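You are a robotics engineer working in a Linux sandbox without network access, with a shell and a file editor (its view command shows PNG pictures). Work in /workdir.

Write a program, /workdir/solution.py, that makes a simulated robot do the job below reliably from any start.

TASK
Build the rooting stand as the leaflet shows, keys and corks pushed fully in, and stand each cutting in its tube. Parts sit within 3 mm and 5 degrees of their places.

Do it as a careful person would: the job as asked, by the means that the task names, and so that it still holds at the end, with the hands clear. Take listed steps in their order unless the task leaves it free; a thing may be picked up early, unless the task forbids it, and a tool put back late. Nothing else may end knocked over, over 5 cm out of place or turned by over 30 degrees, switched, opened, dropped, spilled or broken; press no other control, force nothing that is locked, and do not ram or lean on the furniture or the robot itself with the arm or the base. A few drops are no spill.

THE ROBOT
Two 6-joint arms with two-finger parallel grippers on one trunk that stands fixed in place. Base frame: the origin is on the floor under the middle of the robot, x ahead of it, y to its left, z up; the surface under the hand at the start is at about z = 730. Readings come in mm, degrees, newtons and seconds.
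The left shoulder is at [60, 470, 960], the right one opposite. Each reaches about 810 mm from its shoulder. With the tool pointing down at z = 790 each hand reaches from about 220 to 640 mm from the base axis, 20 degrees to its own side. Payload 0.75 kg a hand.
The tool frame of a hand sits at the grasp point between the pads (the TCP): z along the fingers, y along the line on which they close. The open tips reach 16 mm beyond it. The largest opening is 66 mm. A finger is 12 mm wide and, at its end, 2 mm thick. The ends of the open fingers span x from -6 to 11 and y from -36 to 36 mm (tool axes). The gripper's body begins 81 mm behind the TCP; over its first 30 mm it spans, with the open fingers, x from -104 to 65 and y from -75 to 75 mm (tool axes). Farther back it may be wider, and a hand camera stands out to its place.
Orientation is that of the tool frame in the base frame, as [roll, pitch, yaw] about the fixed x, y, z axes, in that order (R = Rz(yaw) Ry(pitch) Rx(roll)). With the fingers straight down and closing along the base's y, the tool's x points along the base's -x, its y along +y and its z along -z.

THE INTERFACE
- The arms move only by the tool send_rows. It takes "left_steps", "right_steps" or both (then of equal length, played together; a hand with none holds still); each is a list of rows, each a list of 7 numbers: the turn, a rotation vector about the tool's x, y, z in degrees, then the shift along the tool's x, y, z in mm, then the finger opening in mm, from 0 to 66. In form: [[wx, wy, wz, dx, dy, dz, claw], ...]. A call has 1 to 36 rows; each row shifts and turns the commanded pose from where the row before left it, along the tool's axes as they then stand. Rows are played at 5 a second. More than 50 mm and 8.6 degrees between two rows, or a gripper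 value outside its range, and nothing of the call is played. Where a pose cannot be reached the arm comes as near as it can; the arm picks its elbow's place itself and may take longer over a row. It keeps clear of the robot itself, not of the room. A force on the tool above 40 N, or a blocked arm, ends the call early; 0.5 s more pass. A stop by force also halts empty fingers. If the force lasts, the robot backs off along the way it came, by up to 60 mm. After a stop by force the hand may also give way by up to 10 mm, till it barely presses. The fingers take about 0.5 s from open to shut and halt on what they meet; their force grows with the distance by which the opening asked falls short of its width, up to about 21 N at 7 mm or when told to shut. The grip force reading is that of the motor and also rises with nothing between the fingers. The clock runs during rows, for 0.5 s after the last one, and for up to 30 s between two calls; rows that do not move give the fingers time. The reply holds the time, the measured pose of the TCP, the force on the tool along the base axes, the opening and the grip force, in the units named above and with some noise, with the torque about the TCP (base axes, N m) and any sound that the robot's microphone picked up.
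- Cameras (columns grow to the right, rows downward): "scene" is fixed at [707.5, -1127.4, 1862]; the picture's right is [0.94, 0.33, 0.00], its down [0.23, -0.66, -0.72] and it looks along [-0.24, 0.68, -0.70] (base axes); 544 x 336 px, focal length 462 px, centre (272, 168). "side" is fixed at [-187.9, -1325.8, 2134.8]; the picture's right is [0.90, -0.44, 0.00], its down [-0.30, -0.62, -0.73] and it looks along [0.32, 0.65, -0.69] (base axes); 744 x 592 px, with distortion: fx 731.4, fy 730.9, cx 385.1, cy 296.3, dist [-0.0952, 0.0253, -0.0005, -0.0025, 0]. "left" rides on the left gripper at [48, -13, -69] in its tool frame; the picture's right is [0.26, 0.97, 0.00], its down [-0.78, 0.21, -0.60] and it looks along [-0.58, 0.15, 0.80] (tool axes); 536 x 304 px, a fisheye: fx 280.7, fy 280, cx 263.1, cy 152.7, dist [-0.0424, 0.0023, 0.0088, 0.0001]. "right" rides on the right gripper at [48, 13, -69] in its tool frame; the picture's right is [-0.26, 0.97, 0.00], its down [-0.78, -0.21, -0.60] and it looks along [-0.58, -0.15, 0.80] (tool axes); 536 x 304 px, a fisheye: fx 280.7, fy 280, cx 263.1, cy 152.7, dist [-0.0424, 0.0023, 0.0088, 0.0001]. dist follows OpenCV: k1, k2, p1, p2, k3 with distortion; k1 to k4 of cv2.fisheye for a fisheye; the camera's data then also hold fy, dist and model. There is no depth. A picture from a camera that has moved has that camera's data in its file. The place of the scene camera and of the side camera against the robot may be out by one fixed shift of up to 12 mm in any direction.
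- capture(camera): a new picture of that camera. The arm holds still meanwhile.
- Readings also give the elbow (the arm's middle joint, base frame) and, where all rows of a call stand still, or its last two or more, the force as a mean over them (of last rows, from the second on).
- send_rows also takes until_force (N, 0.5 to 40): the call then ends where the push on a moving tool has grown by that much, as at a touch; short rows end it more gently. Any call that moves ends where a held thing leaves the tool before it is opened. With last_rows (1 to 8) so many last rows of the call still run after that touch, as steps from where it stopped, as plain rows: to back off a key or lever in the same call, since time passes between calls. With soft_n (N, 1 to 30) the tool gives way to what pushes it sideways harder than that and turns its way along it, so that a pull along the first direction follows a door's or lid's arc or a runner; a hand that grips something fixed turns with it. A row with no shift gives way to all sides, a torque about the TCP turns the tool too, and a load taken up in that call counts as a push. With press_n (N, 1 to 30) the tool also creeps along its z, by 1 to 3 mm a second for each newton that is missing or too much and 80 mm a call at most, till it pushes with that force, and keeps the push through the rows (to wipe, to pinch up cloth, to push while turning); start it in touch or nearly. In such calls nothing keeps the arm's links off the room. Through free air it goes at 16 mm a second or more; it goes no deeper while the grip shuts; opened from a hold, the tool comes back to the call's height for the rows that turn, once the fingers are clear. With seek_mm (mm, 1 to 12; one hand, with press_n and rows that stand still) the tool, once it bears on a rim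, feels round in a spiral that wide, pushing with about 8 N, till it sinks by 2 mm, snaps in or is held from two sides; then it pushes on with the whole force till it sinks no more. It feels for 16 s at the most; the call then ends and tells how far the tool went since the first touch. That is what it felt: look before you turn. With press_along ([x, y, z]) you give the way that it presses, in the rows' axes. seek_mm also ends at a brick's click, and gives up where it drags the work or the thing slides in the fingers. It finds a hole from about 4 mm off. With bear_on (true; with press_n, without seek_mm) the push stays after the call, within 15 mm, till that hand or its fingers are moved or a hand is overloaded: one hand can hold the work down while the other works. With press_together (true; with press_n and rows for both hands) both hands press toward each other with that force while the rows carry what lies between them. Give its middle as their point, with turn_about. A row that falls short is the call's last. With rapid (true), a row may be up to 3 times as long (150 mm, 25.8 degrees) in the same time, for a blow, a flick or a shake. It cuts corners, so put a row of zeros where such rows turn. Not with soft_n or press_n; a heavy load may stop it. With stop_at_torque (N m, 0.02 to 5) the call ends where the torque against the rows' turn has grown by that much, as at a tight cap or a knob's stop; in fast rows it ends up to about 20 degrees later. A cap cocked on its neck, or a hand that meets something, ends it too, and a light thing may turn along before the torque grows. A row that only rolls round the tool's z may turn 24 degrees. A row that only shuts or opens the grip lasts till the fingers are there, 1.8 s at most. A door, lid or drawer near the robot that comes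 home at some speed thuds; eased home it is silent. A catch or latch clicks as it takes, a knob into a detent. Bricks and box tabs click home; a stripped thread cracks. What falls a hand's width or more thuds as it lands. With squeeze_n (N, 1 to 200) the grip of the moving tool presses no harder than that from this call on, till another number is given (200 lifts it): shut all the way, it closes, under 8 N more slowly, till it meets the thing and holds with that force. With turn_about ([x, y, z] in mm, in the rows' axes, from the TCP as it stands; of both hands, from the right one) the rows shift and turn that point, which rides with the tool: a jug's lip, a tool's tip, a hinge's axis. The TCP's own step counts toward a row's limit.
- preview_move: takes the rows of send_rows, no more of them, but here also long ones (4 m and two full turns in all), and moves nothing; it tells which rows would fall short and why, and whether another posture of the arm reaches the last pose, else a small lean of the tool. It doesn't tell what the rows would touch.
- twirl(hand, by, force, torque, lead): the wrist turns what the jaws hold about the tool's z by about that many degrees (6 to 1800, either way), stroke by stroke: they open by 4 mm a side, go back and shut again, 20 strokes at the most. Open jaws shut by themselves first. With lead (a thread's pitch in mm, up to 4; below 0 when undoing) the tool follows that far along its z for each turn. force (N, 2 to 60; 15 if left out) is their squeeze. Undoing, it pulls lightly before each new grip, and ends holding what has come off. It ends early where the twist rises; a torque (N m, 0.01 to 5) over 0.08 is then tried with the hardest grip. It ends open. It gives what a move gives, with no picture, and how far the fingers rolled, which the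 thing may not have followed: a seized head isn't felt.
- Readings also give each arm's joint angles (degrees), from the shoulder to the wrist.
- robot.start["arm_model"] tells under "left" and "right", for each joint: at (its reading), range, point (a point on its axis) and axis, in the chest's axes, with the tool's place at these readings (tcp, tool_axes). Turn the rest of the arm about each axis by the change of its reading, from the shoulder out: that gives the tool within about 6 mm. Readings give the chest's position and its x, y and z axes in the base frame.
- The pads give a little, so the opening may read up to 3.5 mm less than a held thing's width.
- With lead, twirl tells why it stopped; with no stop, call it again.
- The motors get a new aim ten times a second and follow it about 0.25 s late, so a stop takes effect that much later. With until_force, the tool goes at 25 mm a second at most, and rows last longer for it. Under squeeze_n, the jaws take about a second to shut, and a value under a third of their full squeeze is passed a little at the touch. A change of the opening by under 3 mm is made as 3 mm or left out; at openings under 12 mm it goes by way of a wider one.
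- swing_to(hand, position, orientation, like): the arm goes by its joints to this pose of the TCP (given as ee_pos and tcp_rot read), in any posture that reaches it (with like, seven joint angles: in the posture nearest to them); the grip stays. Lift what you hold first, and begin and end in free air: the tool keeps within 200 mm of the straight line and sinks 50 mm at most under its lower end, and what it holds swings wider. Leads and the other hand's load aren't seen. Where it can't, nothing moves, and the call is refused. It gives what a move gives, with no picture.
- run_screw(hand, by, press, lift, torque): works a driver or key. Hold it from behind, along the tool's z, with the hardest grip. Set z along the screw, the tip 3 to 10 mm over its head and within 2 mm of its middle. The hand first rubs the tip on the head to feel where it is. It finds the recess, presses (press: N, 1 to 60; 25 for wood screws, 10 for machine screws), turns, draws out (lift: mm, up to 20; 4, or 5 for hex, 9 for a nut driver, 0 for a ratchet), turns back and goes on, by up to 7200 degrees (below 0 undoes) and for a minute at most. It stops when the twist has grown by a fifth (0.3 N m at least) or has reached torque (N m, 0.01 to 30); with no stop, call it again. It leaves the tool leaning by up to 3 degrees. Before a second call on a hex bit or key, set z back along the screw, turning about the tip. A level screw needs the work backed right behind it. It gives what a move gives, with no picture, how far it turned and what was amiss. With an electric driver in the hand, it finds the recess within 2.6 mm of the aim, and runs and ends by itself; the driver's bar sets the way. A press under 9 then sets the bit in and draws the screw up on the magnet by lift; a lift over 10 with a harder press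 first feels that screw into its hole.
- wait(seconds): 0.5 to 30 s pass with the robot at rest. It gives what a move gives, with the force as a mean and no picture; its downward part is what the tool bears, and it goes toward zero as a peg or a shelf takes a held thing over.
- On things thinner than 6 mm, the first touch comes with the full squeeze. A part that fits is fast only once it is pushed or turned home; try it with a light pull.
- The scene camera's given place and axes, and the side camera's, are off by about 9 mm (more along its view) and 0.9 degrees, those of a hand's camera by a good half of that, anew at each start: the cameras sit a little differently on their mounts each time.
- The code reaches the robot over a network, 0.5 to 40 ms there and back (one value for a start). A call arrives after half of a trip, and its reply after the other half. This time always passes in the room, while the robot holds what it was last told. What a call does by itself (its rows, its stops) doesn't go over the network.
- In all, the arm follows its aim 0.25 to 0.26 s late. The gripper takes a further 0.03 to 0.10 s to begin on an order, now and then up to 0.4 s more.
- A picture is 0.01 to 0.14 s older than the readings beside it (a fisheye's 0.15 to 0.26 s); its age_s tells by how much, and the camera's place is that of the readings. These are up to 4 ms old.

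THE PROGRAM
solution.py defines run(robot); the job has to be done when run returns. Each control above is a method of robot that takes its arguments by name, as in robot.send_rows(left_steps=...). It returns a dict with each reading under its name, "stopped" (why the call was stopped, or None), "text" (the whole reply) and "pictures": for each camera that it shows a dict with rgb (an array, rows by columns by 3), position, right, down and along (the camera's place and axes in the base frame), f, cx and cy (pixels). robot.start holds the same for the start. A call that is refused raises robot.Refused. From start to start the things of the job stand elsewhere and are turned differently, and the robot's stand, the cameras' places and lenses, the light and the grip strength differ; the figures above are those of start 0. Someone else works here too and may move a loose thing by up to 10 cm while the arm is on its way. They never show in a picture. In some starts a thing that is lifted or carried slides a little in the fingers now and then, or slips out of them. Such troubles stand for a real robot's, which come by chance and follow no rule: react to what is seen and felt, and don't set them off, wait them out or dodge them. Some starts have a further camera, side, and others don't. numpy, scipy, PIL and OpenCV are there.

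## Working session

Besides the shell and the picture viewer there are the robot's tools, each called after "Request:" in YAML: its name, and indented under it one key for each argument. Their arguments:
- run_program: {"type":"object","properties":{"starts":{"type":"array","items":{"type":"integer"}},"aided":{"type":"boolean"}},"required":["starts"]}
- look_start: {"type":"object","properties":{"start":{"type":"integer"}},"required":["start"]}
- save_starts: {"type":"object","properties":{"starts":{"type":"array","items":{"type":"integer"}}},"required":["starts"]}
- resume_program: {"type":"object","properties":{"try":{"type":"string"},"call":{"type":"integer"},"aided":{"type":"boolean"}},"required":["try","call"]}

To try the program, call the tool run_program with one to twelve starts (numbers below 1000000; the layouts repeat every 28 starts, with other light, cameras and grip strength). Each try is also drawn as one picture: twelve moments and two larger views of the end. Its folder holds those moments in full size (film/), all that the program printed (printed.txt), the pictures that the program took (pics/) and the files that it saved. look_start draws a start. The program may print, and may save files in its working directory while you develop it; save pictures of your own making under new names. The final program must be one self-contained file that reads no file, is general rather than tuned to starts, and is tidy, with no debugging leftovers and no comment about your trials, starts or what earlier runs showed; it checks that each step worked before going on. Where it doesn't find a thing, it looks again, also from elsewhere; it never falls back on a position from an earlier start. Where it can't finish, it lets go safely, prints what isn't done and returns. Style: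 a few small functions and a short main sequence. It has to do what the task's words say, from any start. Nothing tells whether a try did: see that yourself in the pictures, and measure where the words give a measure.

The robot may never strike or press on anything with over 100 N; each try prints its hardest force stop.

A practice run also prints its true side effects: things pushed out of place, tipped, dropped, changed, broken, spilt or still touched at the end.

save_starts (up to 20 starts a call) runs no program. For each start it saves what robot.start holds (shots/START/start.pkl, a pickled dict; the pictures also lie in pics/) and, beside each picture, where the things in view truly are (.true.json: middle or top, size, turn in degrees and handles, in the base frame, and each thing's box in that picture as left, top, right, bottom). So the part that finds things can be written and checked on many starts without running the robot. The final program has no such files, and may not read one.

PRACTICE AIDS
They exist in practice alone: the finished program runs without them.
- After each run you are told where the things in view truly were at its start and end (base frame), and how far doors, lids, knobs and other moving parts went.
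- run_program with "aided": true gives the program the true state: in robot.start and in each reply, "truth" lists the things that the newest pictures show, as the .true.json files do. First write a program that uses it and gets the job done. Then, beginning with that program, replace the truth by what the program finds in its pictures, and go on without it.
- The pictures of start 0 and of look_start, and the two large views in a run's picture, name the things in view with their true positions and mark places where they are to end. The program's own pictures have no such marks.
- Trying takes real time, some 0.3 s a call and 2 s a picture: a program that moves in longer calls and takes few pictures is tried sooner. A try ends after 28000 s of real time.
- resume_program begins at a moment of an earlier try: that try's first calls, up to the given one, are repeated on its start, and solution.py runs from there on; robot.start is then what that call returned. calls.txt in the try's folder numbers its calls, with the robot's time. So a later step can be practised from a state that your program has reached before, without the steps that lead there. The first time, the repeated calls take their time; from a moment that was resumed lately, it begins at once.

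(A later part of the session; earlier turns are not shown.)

```bash
cd /workdir; cat src/g_job.py
```

```text
# ---------------------------------------------------------------- the job

SURVEY = np.radians([
    [15, 5, 95, 15, 45, -150], [20, 25, 70, -15, 80, -135], [30, 35, 45, 0, 95, -135], [55, 10, 95, -30, 55, -150],
    [45, 15, 80, -30, 70, -60], [25, 15, 80, 15, 75, 15], [10, -15, 115, 15, 95, 15], [60, 40, 40, 0, 115, 30],
    [40, 5, 95, 0, 65, 60], [60, 40, 50, -15, 55, 135], [40, 45, 35, 15, 85, 105], [5, 15, 90, 30, 50, 135]])
PARK = np.radians([-20, -15, 100, 0, 85, 0])
MIRROR = {"left": np.array([-1, 1, 1, -1, 1, -1]), "right": 1}

# A part's place in the base's frame and the way back out of it. It goes in by stages, each from where along that way
# it may catch to where it is safely past that, and may be let go at loose.
Step = namedtuple("Step", "kind place way stages loose")
ENDS = [turn(z=a) for a in (0, np.pi)]
UPRIGHT_STEPS = [Step(UPRIGHT, shift(x, 0, 6.6), UP, [(13.4, 0)], 0) for x in MORTISES[::-1]]
RAIL_STEPS = [Step(WIDE_RAIL, shift(z=42.8), UP, [(64.6, 57), (32.8, 25), (22, 0)], 0),
              Step(NARROW_RAIL, shift(z=75.8), UP, [(31.6, 24), (21, 0)], 0)]
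KEY_STEPS = [Step(KEY, end @ shift(-95.2, 0, 86.8), -end[:3, 0], [(28.1, 18)], 13) for end in ENDS]
TUBE_STEPS = [Step(TUBE, shift(x, 0, 6), UP, [(79.8, 67)], 2) for x in SOCKETS[::-1]]
CORK_STEPS = [Step(CORK, shift(x, 0, 96), UP, [(10, 3)], 1.5) for x in SOCKETS[::-1]]
CUTTING_STEPS = [Step(kind, shift(x, 0, 8.5) @ turn(z=60 * DEG), UP, [(108.5, 92)], 15) for kind, x in zip(CUTTINGS, SOCKETS[::-1])]
FRAME_STEPS = UPRIGHT_STEPS + RAIL_STEPS
STEPS = FRAME_STEPS + KEY_STEPS + TUBE_STEPS + CORK_STEPS + CUTTING_STEPS


class Job:
    """The two arms and all that is known about the things on the table."""

    def __init__(self, robot):
        self.parts, self.sounds, self.variation, self.troubled = [PLATFORM], [], 0, False
        self.arms = [Arm(robot, side, self.sounds) for side in SHOULDERS]
        self.arms[0].partner, self.arms[1].partner = self.arms[::-1]

    def others(self, part):
        return [p for p in self.parts if p is not part]

    def with_fitted(self, part):
        return [part, *(p for p in self.parts if p.holder is part)]

    def loose(self, *kinds):
        return [p for p in self.parts if p.kind in kinds and not p.holder]

    def held(self):
        return [p for p in self.parts if p.holder in self.arms]

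    def off_place(self, part, step, anchor):
        """How far a part lies out along the way into its place, and how far beside that way."""
        off = apply(inv(anchor.pose), part.middle) - apply(step.place, part.kind.middle)
        return off @ step.way, norm(np.cross(off, step.way))

    def step_near(self, part, before):
        """The step whose way in the part lies on, at most so far before it begins."""
        for step in STEPS:
            out, aside = self.off_place(part, step, self.base)
            if step.kind is part.kind and -10 < out < step.stages[0][0] + before and aside < 15:
                return step

    def hangs(self, part):
        """Whether the part is a rail that is on the uprights, but short of its place."""
        step = part.kind in RAILS and self.step_near(part, 15)
        return step and self.off_place(part, step, self.base)[0] > 4

    def feel_hold(self):
        """Makes sure that nothing has left the fingers. What has may have dropped into its place, or has to be found."""
        for part in self.held():
            if part.holder.width < part.width / 2:
                self.release(part, min(part.width + 12, 66))
                if step := part.kind not in RAILS and self.step_near(part, 0):
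                    part.put(self.base.pose @ step.place, self.base)
                else:
                    self.look_for(part)
                raise Failed(f"the {part.kind.name} has slipped out of the fingers")

    def travel(self, arm, joints):
        """Takes an arm to these joint angles, if there is a clear way; tells whether it has got there."""
        for _ in range(2):
            arm.renew_aim()
            path = route(arm, joints, self.parts)
            played = path is not None and arm.follow(path)
            self.feel_hold()
            arrived = arm.miss(tool_pose(arm.side, joints)) < 15
            if arrived or not played:
                break
        return arrived

    def park(self, arm):
        """Takes an arm out of the way, if need be after the other one or after raising the hand."""
        def home(which):
            joints = PARK * MIRROR[which.side]
            return abs(which.joints - joints).max() < 5 * DEG or self.travel(which, joints)

        if not (home(arm) or home(arm.partner) and home(arm) or arm.line(shift(z=60) @ arm.pose) and home(arm)):
            raise Failed("the arm has no clear way back")

    def go(self, arm, target):
        self.park(arm.partner)
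        if joint_room(arm.side, target) < -3 or not self.travel(arm, joints_for(arm.side, target)):
            raise Failed("the arm has no clear way")

    def look_from(self, arm, postures):
        return [arm.look() for joints in postures if self.travel(arm, joints)]

    def look_at(self, place, distance):
        arm = self.arms[int(place[1] < 70)]
        self.park(arm.partner)
        arm.grip(66)
        return self.look_from(arm, viewpoints(arm, place, place, distance, 3, self.parts)) or [arm.look()]

    def watch(self, arm, place, anchor, count):
        """Pictures of a place and what lies around it by the other hand, from so many new sides, and then by this one."""
        watcher, beside = arm.partner, place + 70 * unit(anchor.middle - place)
        watcher.grip(66)
        views = self.look_from(watcher, viewpoints(watcher, place, beside, 220, count, self.parts, .5))
        return [*(views or [watcher.look()]), arm.look()]

    def look_around(self):
        """Pictures of the whole table from both hands, each time from a little elsewhere."""
        views = []
        for arm in self.arms:
            self.park(arm.partner)
            arm.grip(66)
            views += self.look_from(arm, SURVEY * MIRROR[arm.side] + RANDOM.uniform(-1, 1, SURVEY.shape) * self.variation)
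        self.variation = 5 * DEG
        return views

    def survey(self):
        """Looks over the table with both hands, and finds everything on it."""
        views = self.look_around()
        parts = calibrate(self.arms, views)
        self.base, left, right = parts[0], parts[3].middle[1], parts[4].middle[1]
        self.edge, self.lane, self.lane_width = table_edge(views), (left + right) / 2, left - right - 220
        parts += search(UPRIGHT, views, parts[:3], (300, 700, left - 130, left), 2)
        for kind, area in ((LEAFLET, (620, 850, -300, 200)), (TRAY, (300, 700, -650, -300))):
            parts += search(kind, views, parts, area, sure=False)
        parts += [Part(GAP, shift(self.edge, 0, TABLE)), Part(CLUTTER, parts[3].pose)]
        for kind, count in (*((kind, 1) for kind in CUTTINGS), (KEY, 2), (CORK, 3), (TUBE, 3)):
            across = (left - 260, left + 115) if kind is KEY else (right - 160, left - 100)
            parts += search(kind, views, parts, (self.edge, 780, *across), count)
        self.parts += parts
        for part in self.loose(*CUTTINGS):
            part.give = 10

    def locate(self, part):
        """Looks closely at a loose part, and farther around if it has been moved; gives the close views."""
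        kind, others, close = part.kind, self.others(part), 130 + part.kind.size / 2
        for distance, reach in ((close, 35), (340, 140), (close, 35)):
            x, y, _ = part.middle
            views = self.look_at(part.middle, distance)
            masks = {v: v.unexplained([] if kind in CUTTINGS else others, kind.glass) for v in views}
            found = [refit(kind, part.pose, masks, others), *search(kind, views, others, (x - reach, x + reach, y - reach, y + reach))]
            best = max(found, key=lambda p: (p.seen, p.score))
            if best.seen:
                if norm(best.middle - part.middle) > 10:
                    part.misses = []
                part.right_way *= best.pose[:3, 2] @ part.pose[:3, 2]
                part.put(best.pose)
                if distance == close:
                    if kind is TUBE:
                        self.find_mouth(part, views)
                    return views
        if part is not self.base:
            self.parts.remove(part)
        raise Failed(f"the {kind.name} isn't to be seen")

    def find_mouth(self, tube, views):
        """Sets a tube's pose the right way round, and how sure that is. One that was found standing or leaning has its mouth up."""
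        ends, upright = (tube.pose, tube.pose @ END_FOR_END), tube.pose[2, 2]
        if tube.origin is None:
            tube.right_way = np.interp(upright, (-.5, -.1, .1, .5), (-2, 0, 0, 2))
        for i in range(5 if abs(upright) < .5 else 0):
            tube.right_way += sum(closed_look(ends[0], view) - closed_look(ends[1], view) for view in views)
            if abs(tube.right_way) > .25 or i == 4:
                break
            views = self.look_at(ends[i % 2][:3, 3], 115)
        tube.put(ends[int(tube.right_way < 0)])
        tube.right_way = abs(tube.right_way)

    def look_all_over(self, kind):
        """Looks over the whole table for a part that is missing."""
        found = search(kind, self.look_around(), self.parts, (self.edge, 780, -600, 480))
        self.parts += found
        return found

    def look_for(self, part):
        """Looks for a part that has got away, nearby and then all over. If it lies nowhere, it may be in the stand."""
        kind, step = part.kind, self.step_near(part, 25)
        kind.allow_falls()
        part.put(resting(kind, pose(part.pose[:3, :3])[None], part.middle)[0])
        part.right_way = min(part.right_way, .3)
        with suppress(Failed):
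            self.locate(part)
        if part not in self.parts and not self.look_all_over(kind) and step:
            self.parts.append(Part(kind, self.base.pose @ step.place, self.base))

    def way_off(self, arm, tool):
        """The shift that draws the open fingers off from this pose with the most room."""
        ends = retreats(tool)
        room = np.minimum(hand_room(arm.side, ends, np.full(2, arm.opening), self.parts), (4, 3.9))
        return (ends[room.argmax()] - tool)[:3, 3]

    def leave(self, arm, opening):
        arm.grip(opening)
        arm.line(shift(*self.way_off(arm, arm.pose)) @ arm.pose)

    def take(self, part, move, views):
        """Pinches a part, with two looks at it on the way in."""
        if not move.comfort:
            raise Failed(f"the {part.kind.name} can't be reached")
        arm = move.arm
        arm.grip(move.opening)
        back = self.way_off(arm, move.start @ move.grasp)
        part.misses.append(move.start @ move.grasp)
        self.go(arm, shift(*back) @ move.start @ move.grasp)
        part.put(move.start, mm=2, degrees=part.kind.tilts(move.start) * 3 + .3)
        for share, tolerance, tries in ((.5, 3, 2), (0, 1.5, 4)):
            views = [*views, arm.look()]
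            adjust(views, [part], [part.slack, *(v.hand_slack for v in views[:-1])], self.parts)
            part.match = adjust(views[-1:], [part], [part.slack], self.parts, (1,))
            there = part.match > .48 - .08 * len(part.misses) - .1 * (part.kind is UPRIGHT)
            if not there or arm.settle(shift(*back * share) @ part.pose @ move.grasp, tolerance, tries) > 5 + 6 * share:
                self.leave(arm, move.opening)
                raise Failed(f"the {part.kind.name} has been moved, or something is in the fingers' way")
        along_pads = (inv(arm.pose) @ part.pose @ move.grasp)[:3, 3] * [1, 0, 1]
        arm.grip(0)
        if abs(arm.width + 1 - move.width) > 3:
            self.leave(arm, move.opening)
            part.kind.allow_falls()
            raise Failed(f"the {part.kind.name} isn't between the fingers")
        part.put(arm.pose @ shift(*along_pads) @ inv(move.grasp), arm)
        part.width, part.misses, part.give = arm.width, [], 0
        if part.origin is None or not self.hangs(part):
            part.origin = part.pose
        self.sounds.clear()

    def release(self, part, opening, holder=None):
        arm = part.holder
        part.put(part.pose, holder, .5, .5)
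        self.leave(arm, opening)

    def track_anchor(self, anchor, views, spread=(8, 8, 3), enough=.62):
        """Finds the stand or a mat as it lies to the hand in the last of these views."""
        for view in views[:-1]:
            view.hand_slack.keep(1.5, .2)
        track(self.with_fitted(level(anchor, 0)), views, self.parts, anchor.pose, spread, (2.5, 2.5, 1), (.3, .3, 1.5), enough)
        for view in views:
            view.hand_slack.keep(0, 0)

    def sight(self, part, anchor, count):
        """Finds the held part and what it goes into; the free hand looks from so many new sides, or more if need be."""
        arm = part.holder
        for sides in (count, 2, 2):
            self.feel_hold()
            views = self.watch(arm, part.pose[:3, 3], anchor, sides)
            self.track_anchor(anchor, views)
            if anchor.match > .6:
                break
        track([part], views, self.parts, arm.pose @ PAD @ turn(x=np.pi / 2), (7, 7, 10), (2, 2, 1), (1.5, 1.5, 4), .7)
        return views

    def insert(self, part, anchor, step):
        """Brings the held part before its place and eases it in; where it catches, looks and tries again."""
        arm, depth, sideways = part.holder, step.stages[0][0], int(step.way[2] < .5)
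        ends = np.outer(MORTISES, (part.kind in RAILS, 0, 0))

        def tool(out, aside=(0, 0, 0)):
            return anchor.pose @ shift(*step.way * out + aside) @ step.place @ inv(part.pose) @ arm.pose

        def offset(points=(0, 0, 0)):
            return apply(inv(anchor.pose) @ part.pose - step.place, points)

        def left():
            return offset() @ step.way

        def astray():
            return norm(np.cross(offset(), step.way)) > 5 or anchor.match < .55

        def back_off(out):
            arm.line(shift(*anchor.pose[:3, :3] @ step.way * (out - left())) @ arm.pose)
            self.feel_hold()

        def wiggle(out):
            across = np.cross(step.way, (0, 1, 0))
            ring = [tool(out, np.cos(a) * across * 1.2 + (0, 2.2 * np.sin(a), 0)) for a in np.arange(1, 11) * np.pi / 4]
            arm.follow(joints_for(arm.side, np.array([*ring, tool(out)])), touching=True)
            self.feel_hold()

        def ease(entry, until):
            stalls = 0
            while left() > until + .5 and stalls < 2 + sideways:
                before, urge = left(), 2.5 * stalls * sideways
                goal = max(before - (4 if before > entry - 12 else 6), until - 1.5)
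                arm.line(tool(goal - urge), touching=True)
                self.feel_hold()
                if before - left() < .3 * (before - goal):
                    if left() < until + 2:
                        break
< truncated lines 298-309 >
...ck_off(entry + 5)
            elif left() > depth + 6:
                arm.line(tool(left() + 3, 6 * sideways * UP))
                arm.line(tool(depth + 5, 3 * sideways * UP))
            arm.settle(tool(min(left(), entry) + 3), 1, 4)
            ease(entry, past)
            self.sight(part, anchor, attempt % 2 * 2)
            ahead = [stage for stage in step.stages if max(offset(ends) @ step.way) > stage[1] + 4 or astray()]
            if not ahead:
                return ease(entry, step.loose if past else left())
        back_off(depth + 12)
        raise Failed(f"the {part.kind.name} won't go in")

    def lift(self, part):
        """Lifts the held part until it is clear. A rail on the uprights is levelled first, so that it doesn't bind."""
        arm, heights = part.holder, np.arange(45, 130, 20)
        if self.hangs(part):
            self.sight(part, self.base, 2)
            top = apply(part.pose, part.kind.solid.corners)[:, 2].max() - TABLE
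            for z in (top - 8, max(top, 120)):
                arm.line(part.nearest(self.base.pose @ shift(z=z)) @ inv(part.pose) @ arm.pose, 4, touching=True)
                self.feel_hold()
        else:
            room = part_room(part.kind, np.array([shift(z=z) @ part.pose for z in heights]), self.others(part))
            arm.line(shift(z=heights[np.argmax(room > 2)]) @ arm.pose)
            self.feel_hold()

    def set_down(self, part, place):
        """Lowers the held part to a place on the table, on a mat or in a rack."""
        mat = min(self.loose(LEFT_MAT, RIGHT_MAT), key=lambda p: norm(p.middle - place[:3, 3]))
        racked = part_room(part.kind, shift(6, 6, 6) @ place[None], [mat])[0] < 0
        self.insert(part, mat, Step(part.kind, inv(mat.pose) @ place, UP, [(34, 0) if racked else (9, 6)], 0))

    def work_at(self, poses, opening, ranks=(1,)):
        """Takes the fingertips of the arm that finds it easiest to a little before the easiest of these poses; gives both."""
        poses = poses.reshape(-1, 4, 4) @ shift(-4.5, 0, -13)
        ease = np.array([comfort(arm.side, poses, np.full(len(poses), opening), [], self.parts) for arm in self.arms])
        if not ease.any():
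            raise Failed("there is no room for the hand")
        i, j = np.unravel_index((ease * np.repeat(ranks, len(poses) // len(ranks))).argmax(), ease.shape)
        arm, on_base = self.arms[i], inv(self.base.pose) @ poses[j]
        arm.grip(opening)
        self.go(arm, poses[j] @ shift(z=-25))
        self.track_anchor(self.base, [arm.look()])
        return arm, self.base.pose @ on_base

    def work_over(self, step, height, opening):
        """Brings the fingertips down to just over this height above a step's place; gives the arm and its pose at that height."""
        leans = spin(1, np.pi + np.radians([0, -12, 12, -24, 24]))
        arm, target = self.work_at(self.base.pose @ step.place @ shift(z=height) @ circle(24)[:, None] @ leans, opening)
        arm.settle(shift(z=2) @ target, 1.2)
        return arm, target

    def squeeze_key(self, step, out):
        """Gently pinches the key's head and the upright together; if the fingers meet the key's tip, again and higher up."""
        tilts = self.base.pose @ step.place @ shift(6.2, 0, 13.5) @ spin(1, np.radians([0, -8, -20]))
        pinches = tilts @ shift(-14.2 - max(out - 15, 0)) @ turn(z=np.pi / 2)
        leans = np.array([shift(z=4 * abs(np.sin(a))) @ turn(y=np.pi + a) for a in np.radians(range(-75, 76, 15))])
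        arm, target = self.work_at(pinches[:, None, None] @ leans[:, None] @ circle(2), min(2 * out + 40, 66), (1, .7, .5))
        arm.settle(target @ shift(z=-10), 2)
        for higher, force in ((0, 12), (2, 200)):
            arm.settle(shift(z=higher) @ target, 1.2, 3)
            arm.grip(0, 5)
            arm.send([arm.aim] * 4, squeeze_n=force)
            pinched = arm.width
            arm.grip(pinched + 12, 12)
            if pinched < 30:
                break
        self.leave(arm, arm.opening)
        return arm

    def press_cork(self, step, out):
        """Presses the cork down with the fingertips on its rim."""
        arm, target = self.work_over(step, 23 + max(out, 0), 17)
        arm.line(shift(z=-4) @ target, touching=True)
        arm.send([arm.aim] * 10, press_n=25, press_along=(-UP @ arm.pose[:3, :3]).tolist())
        arm.line(shift(z=35) @ arm.pose, touching=True)
        arm.renew_aim()
        return arm

    def feel_mouth(self, tube, step):
        """Dips the shut fingertips into a tube in the stand. If it is closed at the top, it is taken out to be turned."""
        if tube.pose[2, 2] > 0:
            arm, target = self.work_over(step, 101, 0)
            arm.line(shift(z=-10) @ target, 4, touching=True)
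            depth = (target - arm.pose)[2, 3]
            arm.line(shift(z=35) @ arm.pose)
            tube.right_way = 2 if depth > 5 else .2
        if tube.right_way < 1:
            tube.put(self.base.pose @ step.place @ END_FOR_END)
            self.set_aside(tube, self.aside(tube, self.putting(step, self.base.pose)), [])
            raise Failed("the tube was the wrong way up")

    def check(self, part, step, arm):
        """How far a part has yet to go into its place. Where it seems not to be there, it is looked at again."""
        expected = inv(self.base.pose) @ part.pose
        farthest = step.loose + (14 if part.kind is KEY else 4 if part.kind in RAILS else 8)
        widest = 14 if part.kind in CUTTINGS else 4
        for beside in (arm, None, None):
            part.put(self.base.pose @ expected, self.base)
            views = self.watch(beside, part.middle, self.base, 1) if beside else self.look_at(part.middle, 190)
            self.track_anchor(self.base, views)
            place = self.base.pose @ step.place
            track([part], views, self.parts, place @ turn(x=np.pi / 2 * step.way[2]), 1 + 9 * abs(step.way[[0, 2, 1]]), 2, 3, .68)
            part.put(part.pose, self.base, .5, .5)
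            out, aside = self.off_place(part, step, self.base)
            if shows(part, place, views) and -10 < out < farthest and aside < widest:
                return out
        part.put(self.base.pose @ step.place)
        self.look_for(part)
        raise Failed(f"the {part.kind.name} isn't in its place")

    def seat(self, part, step, arm):
        """Makes sure that a part is in its place, a key fully in and a cork snapped home; gives the pushes that it took."""
        for pushes in range(5):
            out = self.check(part, step, arm)
            if part.kind is KEY and out > 1.3 + .3 * pushes:
                arm = self.squeeze_key(step, out)
            elif part.kind is CORK and self.sounds.count("snap") <= self.sounds.count("pop") and (pushes < 3 or out > 2):
                arm = self.press_cork(step, out)
            else:
                if part.kind is TUBE and part.right_way < .5:
                    self.feel_mouth(part, step)
                return pushes
            part.put(self.base.pose @ step.place, self.base)
        raise Failed(f"the {part.kind.name} won't go fully in")

    def aside(self, part, putting, keep_free=()):
        """The best move that takes a part to where it is out of the way and easier to take on to its place."""
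        others = self.others(part)
        return stopover(self.arms, part, putting, free_spots(part.kind, [*others, *keep_free], self.edge), others)

    def set_aside(self, part, move, views):
        self.take(part, move, views)
        self.lift(part)
        self.set_down(part, move.end)
        self.release(part, move.opening)

    def putting(self, step, base):
        """How comfortably each grasp lets a part go in the stand. A key is best watched from behind."""
        way = base[:3, :3] @ step.way * (step.stages[0][0] + 12 - step.loose)
        place = base @ shift(*step.way * step.loose) @ step.place
        putting, *askew = (reachings(self.arms, Part(step.kind, place @ turn(z=a * DEG)), self.parts, (way, way + 10 * UP))
                           for a in ((0, -20, 20) if step.kind in CUTTINGS else (0,)))
        for arm, other in itertools.product(self.arms, askew):
            (values, ends), (more, more_ends) = putting[arm], other[arm]
            better = more / 4 > values
            values[better], ends[better] = more[better] / 4, more_ends[better]
        if step.kind is KEY:
            for values, _ in putting.values():
                values[[grasp.tool[0, 0] > -.5 for grasp in grasps(KEY)]] /= 2
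        return putting

    def base_way(self):
        """Poses that lead the base, turning midway between the mats, to where both arms can work on it."""
        start = self.base.pose
        place = shift(max(345, self.edge + 100), np.clip(20, self.lane - 32, self.lane + 32), TABLE) @ turn(z=30 * DEG)
        stations = np.r_[[start], glide(start, self.base.nearest(place), 30)]
        leeway = np.maximum(self.lane_width / 2 - apply(stations, BASE.solid.corners)[..., 1].max(1) + stations[:, 1, 3], 0)
        beyond = stations[:, 1, 3] - np.clip(stations[:, 1, 3], self.lane - leeway, self.lane + leeway)
        stations[:, 1, 3] -= beyond - np.linspace(beyond[0], beyond[-1], 31)
        return stations

    def base_is_placed(self):
        return norm(self.base.pose[:2, 3] - self.base_way()[-1, :2, 3]) < 20 and self.base.pose[1, 0] > .3

    def move_base(self):
        """Draws the base to where it is built on, after clearing its way."""
        base, swept = self.base, [Part(BASE, M) for M in self.base_way()[::3]]
        for part in self.loose(KEY, TUBE, CORK):
            outline = apply(part.pose, np.concatenate(part.kind.solid.frames))
            if BASE.solid.distance(apply(inv(self.base_way()), outline)).min() < 10:
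                views, step = self.locate(part), next(s for s in STEPS if s.kind is part.kind)
                self.set_aside(part, self.aside(part, self.putting(step, swept[-1].pose), swept), views)
        views = self.locate(base)
        move = drag(self.arms, self.base_way()[::6], self.others(base))
        self.take(base, move, views)
        way = self.base_way()
        move.arm.follow(joints_for(move.arm.side, shift(z=2) @ way[1:] @ move.grasp))
        self.feel_hold()
        move.arm.line(way[-1] @ move.grasp)
        self.release(base, move.opening)
        self.locate(base)
        if base.pose[0, 0] < 0:
            base.put(base.pose @ turn(z=np.pi))
        if not self.base_is_placed():
            raise Failed("the base hasn't come along")

    def find_base(self):
        """Finds the stand again after trouble or a poor look at it. A bare base that has been moved is drawn back."""
        if self.troubled or self.base.match < .6:
            self.track_anchor(self.base, self.look_at(self.base.middle, 300), (45, 45, 8), 1)
        if self.with_fitted(self.base) == [self.base] and not self.base_is_placed():
            self.move_base()

    def fetch(self, step):
        """Picks up a part for this step, by way of other places if it lies awkwardly; gives it and the move."""
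        kind, putting = step.kind, self.putting(step, self.base.pose)

        def direct(part):
            return best_move(grasps(kind), reachings(self.arms, part, self.others(part)), putting)

        part = max(self.loose(kind), key=lambda p: direct(p).comfort)
        for haste in np.array([1, 3, 9, 27, 1000]) * (10 if kind in CUTTINGS else 1):
            views, move = self.locate(part), direct(part)
            if move.comfort * haste > .1 or move.comfort * haste > (aside := self.aside(part, putting)).comfort:
                self.take(part, move, views)
                self.lift(part)
                return part, move
            self.set_aside(part, aside, views)
        raise Failed(f"the {kind.name} can't be taken so that it goes in")

    def part_at(self, step):
        """The part that is in a step's place, if any. Where no such part lies anywhere else, that is the place to look."""
        for part in self.parts:
            if part.kind is step.kind and self.step_near(part, 0) is step and not self.hangs(part):
                return part
        if not (self.loose(step.kind) or self.look_all_over(step.kind)):
            self.parts.append(Part(step.kind, self.base.pose @ step.place, self.base))
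            return self.parts[-1]

    def fit(self, step):
        """Brings a part to its place in the stand, unless one is there, and sees that it sits well.

        A rail that has given trouble may have upset the uprights, so these are looked at before it is tried again.
        """
        self.find_base()
        if self.troubled and step.kind in RAILS and not any(map(self.hangs, self.parts)):
            for upright in UPRIGHT_STEPS:
                self.fit(upright)
        part, arm, base = self.part_at(step), None, self.base.pose
        if part is None:
            part, move = self.fetch(step)
            arm, place = move.arm, shift(*-step.way * step.loose) @ inv(base) @ move.end
            self.insert(part, self.base, step._replace(place=place))
            self.release(part, move.opening, self.base)
            if step.kind is not KEY:
                part.put(self.base.pose @ place, self.base)
        return self.seat(part, step, arm)

    def go_over_keys(self):
        """The keys sit loosely, and a jolt may shake one out, so they are gone over till both have stayed in."""
        for i, step in enumerate(3 * KEY_STEPS):
            if not self.attempt(self.fit, step) and i:
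                break

    def put_back(self):
        """Puts whatever a hand holds down where it was taken from."""
        for part in self.held():
            with suppress(Failed):
                self.lift(part)
                self.set_down(part, part.origin)
            if part.holder:
                self.release(part, min(part.width + 12, 66))

    def attempt(self, action, *arguments):
        """Does one step of the job, and begins it again where it fails."""
        for tries_left in range(5, -1, -1):
            self.troubled = tries_left < 5
            try:
                return action(*arguments)
            except Failed as trouble:
                print(f"Trouble: {trouble}.")
                self.put_back()
                if not tries_left:
                    raise


def run(robot):
    job, done = Job(robot), 0
    try:
        job.attempt(job.survey)
        job.attempt(job.move_base)
        for steps in (FRAME_STEPS + KEY_STEPS, TUBE_STEPS + CORK_STEPS, CUTTING_STEPS):
            for step in steps:
                job.attempt(job.fit, step)
                done += 1
            job.go_over_keys()
        print("The stand is built, and each cutting stands in its tube.")
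    except (Failed, robot.Refused):
        job.put_back()
        print("Not done:", *(f"{step.kind.name}," for step in STEPS[done:]), "the last check of the keys.")
    for arm in job.arms:
        with suppress(Failed):
            job.park(arm)
```

```bash
cd /workdir; sed -n 290,315p src/g_job.py; echo -----; cat src/f_plan.py
```

```text
            while left() > until + .5 and stalls < 2 + sideways:
                before, urge = left(), 2.5 * stalls * sideways
                goal = max(before - (4 if before > entry - 12 else 6), until - 1.5)
                arm.line(tool(goal - urge), touching=True)
                self.feel_hold()
                if before - left() < .3 * (before - goal):
                    if left() < until + 2:
                        break
                    wiggle(left() - 2 - urge)
                    stalls = stalls + 1 if before - left() < 2 else 0

        self.go(arm, tool(depth + 12, 7 * sideways * UP))
        self.sight(part, anchor, 2)
        if anchor is self.base and anchor.match < .45:
            raise Failed("the base has been moved")
        ahead = step.stages
        for attempt in range(4 + 2 * len(step.stages)):
            entry, past = ahead[0]
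            if (past or astray()) and left() < entry + 5:
                back_off(entry + 5)
            elif left() > depth + 6:
                arm.line(tool(left() + 3, 6 * sideways * UP))
                arm.line(tool(depth + 5, 3 * sideways * UP))
            arm.settle(tool(min(left(), entry) + 3), 1, 4)
            ease(entry, past)
            self.sight(part, anchor, attempt % 2 * 2)
-----


# ---------------------------------------------------------------- planning

UP = np.array([0, 0, 1.])
PAD = shift(4.5, 0, 8)
BODY = ([(0, y, -97, 18) for y in (-62, -31, 0, 31, 62)] + [(48, y, -85, 21) for y in (-12, 12)]
        + [(-40, 0, -110, 28), (-70, 0, -112, 28), (-94, 0, -118, 28), (0, 0, -128, 26), (0, 0, -165, 35), (0, 0, -200, 33)])
DETOURS = np.radians([(0, -back, bend, 0, 0, 0) for back, bend in ((0, 0), (5, 0), (10, 0), (18, 0), (30, 0), (20, 25), (40, 40))])
MOUNTS = [piece + [60, y, 0] for piece in (box(-112, 112, -93, 93, 0, 158), turned((0, 78), (250, 78))[::4]) for y in (-470, 470)]
PLATFORM = Part(Kind("robot", "", Solid([box(-100, 182, -600, 600, -50, 114), *MOUNTS], step=50)), shift(z=TABLE))

Grasp = namedtuple("Grasp", "tool width opening rank")
Move = namedtuple("Move", "comfort arm grasp width opening start end")


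def finger_spheres():
    """Rows of (x, y, z, radius) that fill one shut finger."""
    rows = []
    for z in (12, 8, 3, -3, -10, -19, -30, -44, -60, -76):
        x0, x1, y0, y1 = (np.interp(z, (-56, -31, 13), v) for v in ((-27, -16, -.5), (29, 18, 9.6), (3.4, 3.4, -.6), (27, 20.5, .2)))
        r = (y1 - y0) / 2
        rows += [(x, y0 + r, z, r) for x in np.linspace(x0 + r, x1 - r, 3)]
    return np.array(rows)


HAND = np.r_[finger_spheres(), finger_spheres() * [1, -1, 1, 1], BODY]
HAND_OPENS = np.outer(np.sign(HAND[:, 1]) * (HAND[:, 2] > -80), [0, .5, 0])


def clearance(centres, radii, obstacles):
    """How far each set of spheres keeps from the table and the obstacles, up to 30 mm. What gives may be brushed."""
    radii = np.broadcast_to(radii, centres.shape[:-1]).ravel()
    points = centres.reshape(-1, 3).T.copy()
    gaps = np.minimum(points[2] - TABLE, 30 + radii)
    low, high = (points - gaps).min(1, initial=np.inf), (points + gaps).max(1, initial=-np.inf)
    for part in obstacles:
        bulk, M = part.kind.bulk, part.pose
        corners = apply(M, bulk.corners)
        if (corners.max(0) > low).all() and (corners.min(0) < high).all():
            local = M[:3, :3].T @ (points - M[:3, 3:])
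            near = np.flatnonzero(np.maximum(bulk.low[:, None] - local, local - bulk.high[:, None]).max(0) < gaps)
            for some in np.split(near, range(1000, len(near), 1000)):
                gap = bulk.distance(local[:, some].T, True) - radii[some]
                if part.give:
                    gap = np.maximum(gap, (gap + np.interp(local[2, some], (60, 130), (0, part.give))) / 4)
                gaps[some] = np.minimum(gaps[some], gap + radii[some])
    return (gaps - radii).reshape(centres.shape[:-1])


def hand_room(side, poses, openings, obstacles):
    """The clearance of the hand and the forearm in each pose; the thin fingertips may come closer than the rest."""
    hand = apply(poses, HAND[:, :3] + np.multiply.outer(openings, HAND_OPENS))
    forearm = apply(tool_pose(side, joints_for(side, poses), 3), np.outer(np.arange(60, 300, 40), UP))
    gaps = clearance(np.concatenate([hand, forearm], 1), np.r_[HAND[:, 3], [34] * 6], obstacles)
    leeway = np.r_[np.interp(HAND[:, 2], (-80, -20, 12), (-6, 0, 4)), [-6] * 6]
    return np.maximum(gaps + leeway, np.minimum(gaps, gaps / 4)).min(-1)


def part_room(kind, poses, obstacles):
    points = np.concatenate(kind.bulk.frames)
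    return clearance(apply(poses, points[::1 + len(points) // 60]), 0, obstacles).min(-1)


def joint_room(side, poses):
    """How many degrees the joints keep from their limits."""
    joints = joints_for(side, poses)
    return np.minimum(joints - JOINT_LOW, JOINT_HIGH - joints).min(-1) / DEG


def retreats(poses):
    """Two ways to draw the open fingers off what they pinch: straight back, or as steeply up as they allow."""
    steep = poses.copy()
    steep[..., :3, 3] += 35 * unit(UP - poses[..., :3, 1] * poses[..., 2:3, 1])
    return np.array([poses @ shift(z=-35), steep])


def comfort(side, poses, openings, ways, obstacles, pinched=()):
    """How well the hand can work at each pose, also when shifted by each way and when drawn back (0 if it can't)."""
    def room_at(stations, wanted):
        room = 30. * (wanted > 0)
        for among, leniency in ((pinched, 1.4), (obstacles, 1)):
            fit = np.flatnonzero(room > 0)
            for some in np.split(fit, range(400, len(fit), 400)):
                room[some] = np.minimum(room[some], leniency * hand_room(side, stations[some], openings[some], among))
        return room

    stations = np.array([poses, poses @ shift(z=-35), *(shift(*way) @ poses for way in ways)])
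    joints = joints_for(side, stations)
    ease = joint_room(side, stations).min(0) * (np.ptp(joints, axis=0).max(-1) < 60 * DEG) * (poses[:, 2, 2] < .1)
    room = room_at(poses, ease)
    back, steep = retreats(poses)
    behind = room_at(back, room)
    room = np.minimum(room, np.maximum(behind, room_at(steep, room * (behind < 4))))
    lean, camera_up = np.arccos(np.clip(-poses[:, 2, 2], -1, 1)), poses[:, 2, 0]
    steadiness = np.interp(joints[0, :, 2] / DEG, (20, 65), (.5, 1))
    return (np.clip(ease / 10, 0, 1) ** .5 * np.clip(room / 10, 0, 1) * np.exp(-lean ** 2 / 2) * steadiness
            * np.interp(camera_up, (-1, -.2), (.3, 1)))


def grasps(kind):
    """Rows of: the tool's pose in a part's frame, the part's width there, the opening before, and a rank."""
    leans = (spin(1, np.arange(36) * 10 * DEG)[:, None] @ circle(2)).reshape(-1, 4, 4) @ inv(PAD)
    leans, lesser = leans @ shift(z=-2.5 * (kind is KEY)), .5 if kind in RAILS else .8
    return [Grasp(shift(*point) @ turn(z=angle * DEG) @ lean, width, min(width + gap, 66), lesser if i else 1)
            for i, (point, angle, width) in enumerate(PINCHES[kind]) for gap in (10, 20) for lean in leans]


def reachings(arms, part, obstacles, ways=(45 * UP,), choice=None):
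    """For each arm, each grasp's comfort at the best of the part's like turns, and the part's pose so turned.

    Grasps like those that have missed the part count for less.
    """
    tools, _, openings, ranks = map(np.array, zip(*choice or grasps(part.kind)))
    places, found = part.pose @ part.kind.symmetries, {}
    poses = (places[:, None] @ tools).reshape(-1, 4, 4)
    novelty = np.prod([np.clip(4 * (2 - abs(poses[:, :3, 1] @ M[:3, 1]) - poses[:, :3, 2] @ M[:3, 2]), .1, 1) for M in part.misses], 0)
    for arm in arms:
        values = comfort(arm.side, poses, np.tile(openings, len(places)), ways, obstacles, [Part(part.kind, part.pose)])
        values = (values * novelty).reshape(len(places), -1)
        found[arm] = values.max(0) * ranks, places[values.argmax(0)]
    return found


def odd_grasps(arms, part, obstacles):
    """The best of many grasps that lie at random between the usual ones, for a round part in a tight place."""
    heights, width, rated = [point[2] for point, _, _ in PINCHES[part.kind]], PINCHES[part.kind][0][2], []
    for _ in range(8):
        choice = [Grasp(shift(z=z) @ turn(z=a) @ turn(y=b) @ inv(PAD), width, width + 10, 1)
                  for z, a, b in RANDOM.uniform((min(heights), 0, 0), (max(heights), 7, 7), (800, 3))]
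        found = reachings(arms, part, obstacles, choice=choice)
        rated += zip(np.max([values for values, _ in found.values()], 0), choice)
    return [grasp for _, grasp in sorted(rated, key=lambda r: -r[0])[:40]]


def usable(choice, found):
    """Leaves out the grasps that no arm can use, but for the first."""
    keep = np.r_[0, np.flatnonzero(sum(values for values, _ in found.values()))]
    return [choice[i] for i in keep], {arm: [column[keep] for column in found[arm]] for arm in found}


def best_move(choice, taking, putting):
    """The arm and the grasp that are most comfortable both for taking a part and for putting it down."""
    moves = []
    for arm in taking:
        (first, starts), (second, ends) = taking[arm], putting[arm]
        i = (first * second).argmax()
        moves.append(Move(first[i] * second[i], arm, *choice[i][:3], starts[i], ends[i]))
    return max(moves, key=lambda move: move.comfort)


def free_spots(kind, parts, edge):
    """Poses in which such a part could be let go on the table, on a mat or in a rack, each with how it then rests."""
    def level_at(points):
        return abs(clearance(points + 12 * UP, 0, parts) - 12).max(-1) < 1.5

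    grid = np.array(list(itertools.product(np.arange(edge + 45, 600, 15), np.arange(-300, 400, 15), (TABLE, TABLE + 8))))
    grid = grid[level_at(grid[:, None] + turned((0, 0), (0, 30))[::2])]
    roominess = np.minimum(clearance(grid[:, None] + turned((30, 25), (60, 45))[::4], 0, parts).mean(1), 29)
    places, spots = [], []
    for *focus, leeway in ((430, 20, 30), (350, 250, 30), (350, -200, 30), (400, 150, 30), (400, -100, 8), (330, -60, 8),
                           (450, -60, 8), (470, 100, 15)):
        merit = roominess - norm(grid[:, :2] - focus, axis=1) / leeway - 100 * sum(norm(grid - p, axis=1) < 55 for p in places)
        places += list(grid[np.argsort(-merit)[:1]])
    for place, tilt in itertools.product(places, SET_DOWN.get(kind, [])):
        M = turn(*np.radians(tilt))
        for heading in turn(z=RANDOM.uniform(0, 1)) @ circle(12 if kind is TUBE else 8):
            turns = heading @ M, heading @ min(kind.rests, key=lambda rest: norm(rest - M))
            spot = [shift(*place - [*apply(T, kind.middle)[:2], apply(T, kind.solid.corners)[:, 2].min()]) @ T for T in turns]
            outline = (apply(spot[1], kind.solid.corners) - place) * [1, 1, 0]
            if level_at(place + outline + 6 * unit(outline)):
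                spots.append(spot)
    for mat, hole in itertools.product([p for p in parts if p.kind is RIGHT_MAT], RACK_HOLES.get(kind, [])):
        if part_room(kind, mat.pose[None] @ shift(*hole) @ shift(z=38), parts) > 2:
            spots += [(M, M) for M in mat.pose @ shift(*hole) @ circle(12)[:1 if kind is TUBE else 6]]
    return spots


def stopover(arms, part, putting, spots, obstacles):
    """The best move to one of these spots, counting in how well the part can go on from there, or be turned there."""
    kind, best = part.kind, Move(0, *[None] * 6)
    choice = grasps(kind) + (odd_grasps(arms, part, obstacles) if kind in (TUBE, CORK) else [])
    first, taking = usable(choice, reachings(arms, part, obstacles, choice=choice))
    second, putting = usable(grasps(kind), putting)
    for spot, settled in spots:
        move = best_move(first, taking, reachings(arms, Part(kind, spot), obstacles, choice=first))
        if move.comfort > best.comfort:
            onward = best_move(second, reachings(arms, Part(kind, settled), obstacles, choice=second), putting)
            elbow = max(joints_for(arm.side, shift(*apply(settled, kind.middle)) @ turn(x=np.pi))[2] for arm in arms)
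            prospect = onward.comfort + np.interp(elbow / DEG, (20, 70), (.002, .03))
            merit = move.comfort * prospect * (1 if norm(rotvec(inv(spot) @ settled)) < 10 * DEG else .5)
            best = max(best, move._replace(comfort=merit), key=lambda m: m.comfort)
    return best


def drag(arms, stations, obstacles):
    """The arm and the grasp that are most comfortable for drawing the base through these poses."""
    choice = [grasp._replace(tool=end @ grasp.tool) for end in BASE.symmetries for grasp in grasps(BASE)]
    tools, _, openings, ranks = map(np.array, zip(*choice))
    moves = []
    for arm in arms:
        values = np.min([comfort(arm.side, M @ tools, openings, [], obstacles, [Part(BASE, M)]) for M in stations], 0)
        values *= ranks * (abs(np.diff(joints_for(arm.side, stations[:, None] @ tools), axis=0)).max((0, 2)) < 60 * DEG)
        moves.append(Move(values.max(), arm, *choice[values.argmax()][:3], stations[0], stations[-1]))
    return max(moves, key=lambda move: move.comfort)


def room_with_load(arm, joints, parts):
    """The clearance of the arm and of what it holds, in each of these postures."""
    poses, obstacles = tool_pose(arm.side, joints), [p for p in parts if p.holder is not arm] + arm.partner.body
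    rooms = [part_room(p.kind, poses @ inv(arm.pose) @ p.pose, obstacles) for p in parts if p.holder is arm]
    return np.min([hand_room(arm.side, poses, np.full(len(poses), arm.width), obstacles), *rooms], 0)


def route(arm, joints, parts):
    """Joint angles that lead to the given ones, by such detours as are needed to keep clear, or None."""
    ends, best = np.array([arm.joints, joints]), (-np.inf,)
    usual = sorted(np.array(list(itertools.product(DETOURS, repeat=2))), key=lambda pair: abs(pair).sum())
    for i in range(len(usual) + 150):
        detours = usual[i] if i < len(usual) else best[1] + RANDOM.normal(size=(2, 6)) * np.eye(2)[i % 2, :, None] * 7 * DEG
        vias = np.clip(ends + detours, np.minimum(ends, JOINT_LOW), np.maximum(ends, JOINT_HIGH))
        corners = [ends[0], *vias[np.any(detours, axis=1)], ends[1]]
        path = np.r_[ends[:1], sweep(arm.side, corners, 12)]
        room, places = room_with_load(arm, path, parts), tool_pose(arm.side, path)[:, :3, 3]
        slopes = [room[k] + .2 * norm(places - places[k], axis=1) - 2 for k in (0, -1)]
        spare, floor = (room - np.minimum(np.minimum(*slopes), 18)).min(), min(room[0], 2) - 3
        best = max(best, (spare + 3 * min(room.min() - floor, 0), detours, corners, room.min() > floor), key=lambda b: b[0])
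        if best[0] > -3 * (i >= len(usual)) or room[-1] < floor:
            break
    return sweep(arm.side, best[2]) if best[3] else None


def sightline(place, eyes, blockers):
    """How clear the line from each eye to the place is (0 to 1)."""
    lines = place + (eyes - place)[:, None] * np.linspace(.15, .85, 13)[:, None]
    return np.clip(clearance(lines, 0, blockers).min(1), 0, 8) / 8


def viewpoints(arm, place, beside, distance, count, parts, steep=.85):
    """Joint angles from which the arm's camera sees the place and a point beside it from well apart."""
    leans = spin(1, np.radians([180, 165, 150, 135, 120, 105]))
    turns = shift(*place) @ (circle(16)[:, None, None] @ leans[:, None] @ circle(12)).reshape(-1, 4, 4)
    joints = np.zeros((0, 6))
    for farther in (1, 1.25, 1.5, 1.8):
        if len(joints) < 25:
            poses = turns @ shift(*-apply(arm.mount[0], farther * distance * unit(np.array([0, -.3, 1]))))
            more = joints_for(arm.side, poses[joint_room(arm.side, poses) > 4])
            joints = np.r_[joints, more[room_with_load(arm, more, parts) > 18]]
    cameras = tool_pose(arm.side, joints) @ arm.mount[0]
    eyes, (_, down, ahead) = cameras[:, :3, 3], apply(inv(cameras), [beside])[:, 0].T
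    merit = (sightline(place, eyes, [p for p in parts if not p.covers(place)] + arm.partner.body)
             + .7 * sightline(beside, eyes, arm.partner.body) * (abs(down) < .45 * ahead) + RANDOM.uniform(0, .15, len(eyes)))
    chosen, directions = [arm.joints], unit(eyes - place)
    apart = 1 - 2 * abs(directions[:, 2] - steep)
    for _ in range(min(count, len(joints))):
        i = (merit + apart - .12 * norm(joints - chosen[-1], axis=1)).argmax()
        apart = np.minimum(apart, 1.3 * norm(np.cross(directions, directions[i]), axis=1))
        chosen.append(joints[i])
    return chosen[1:]
```

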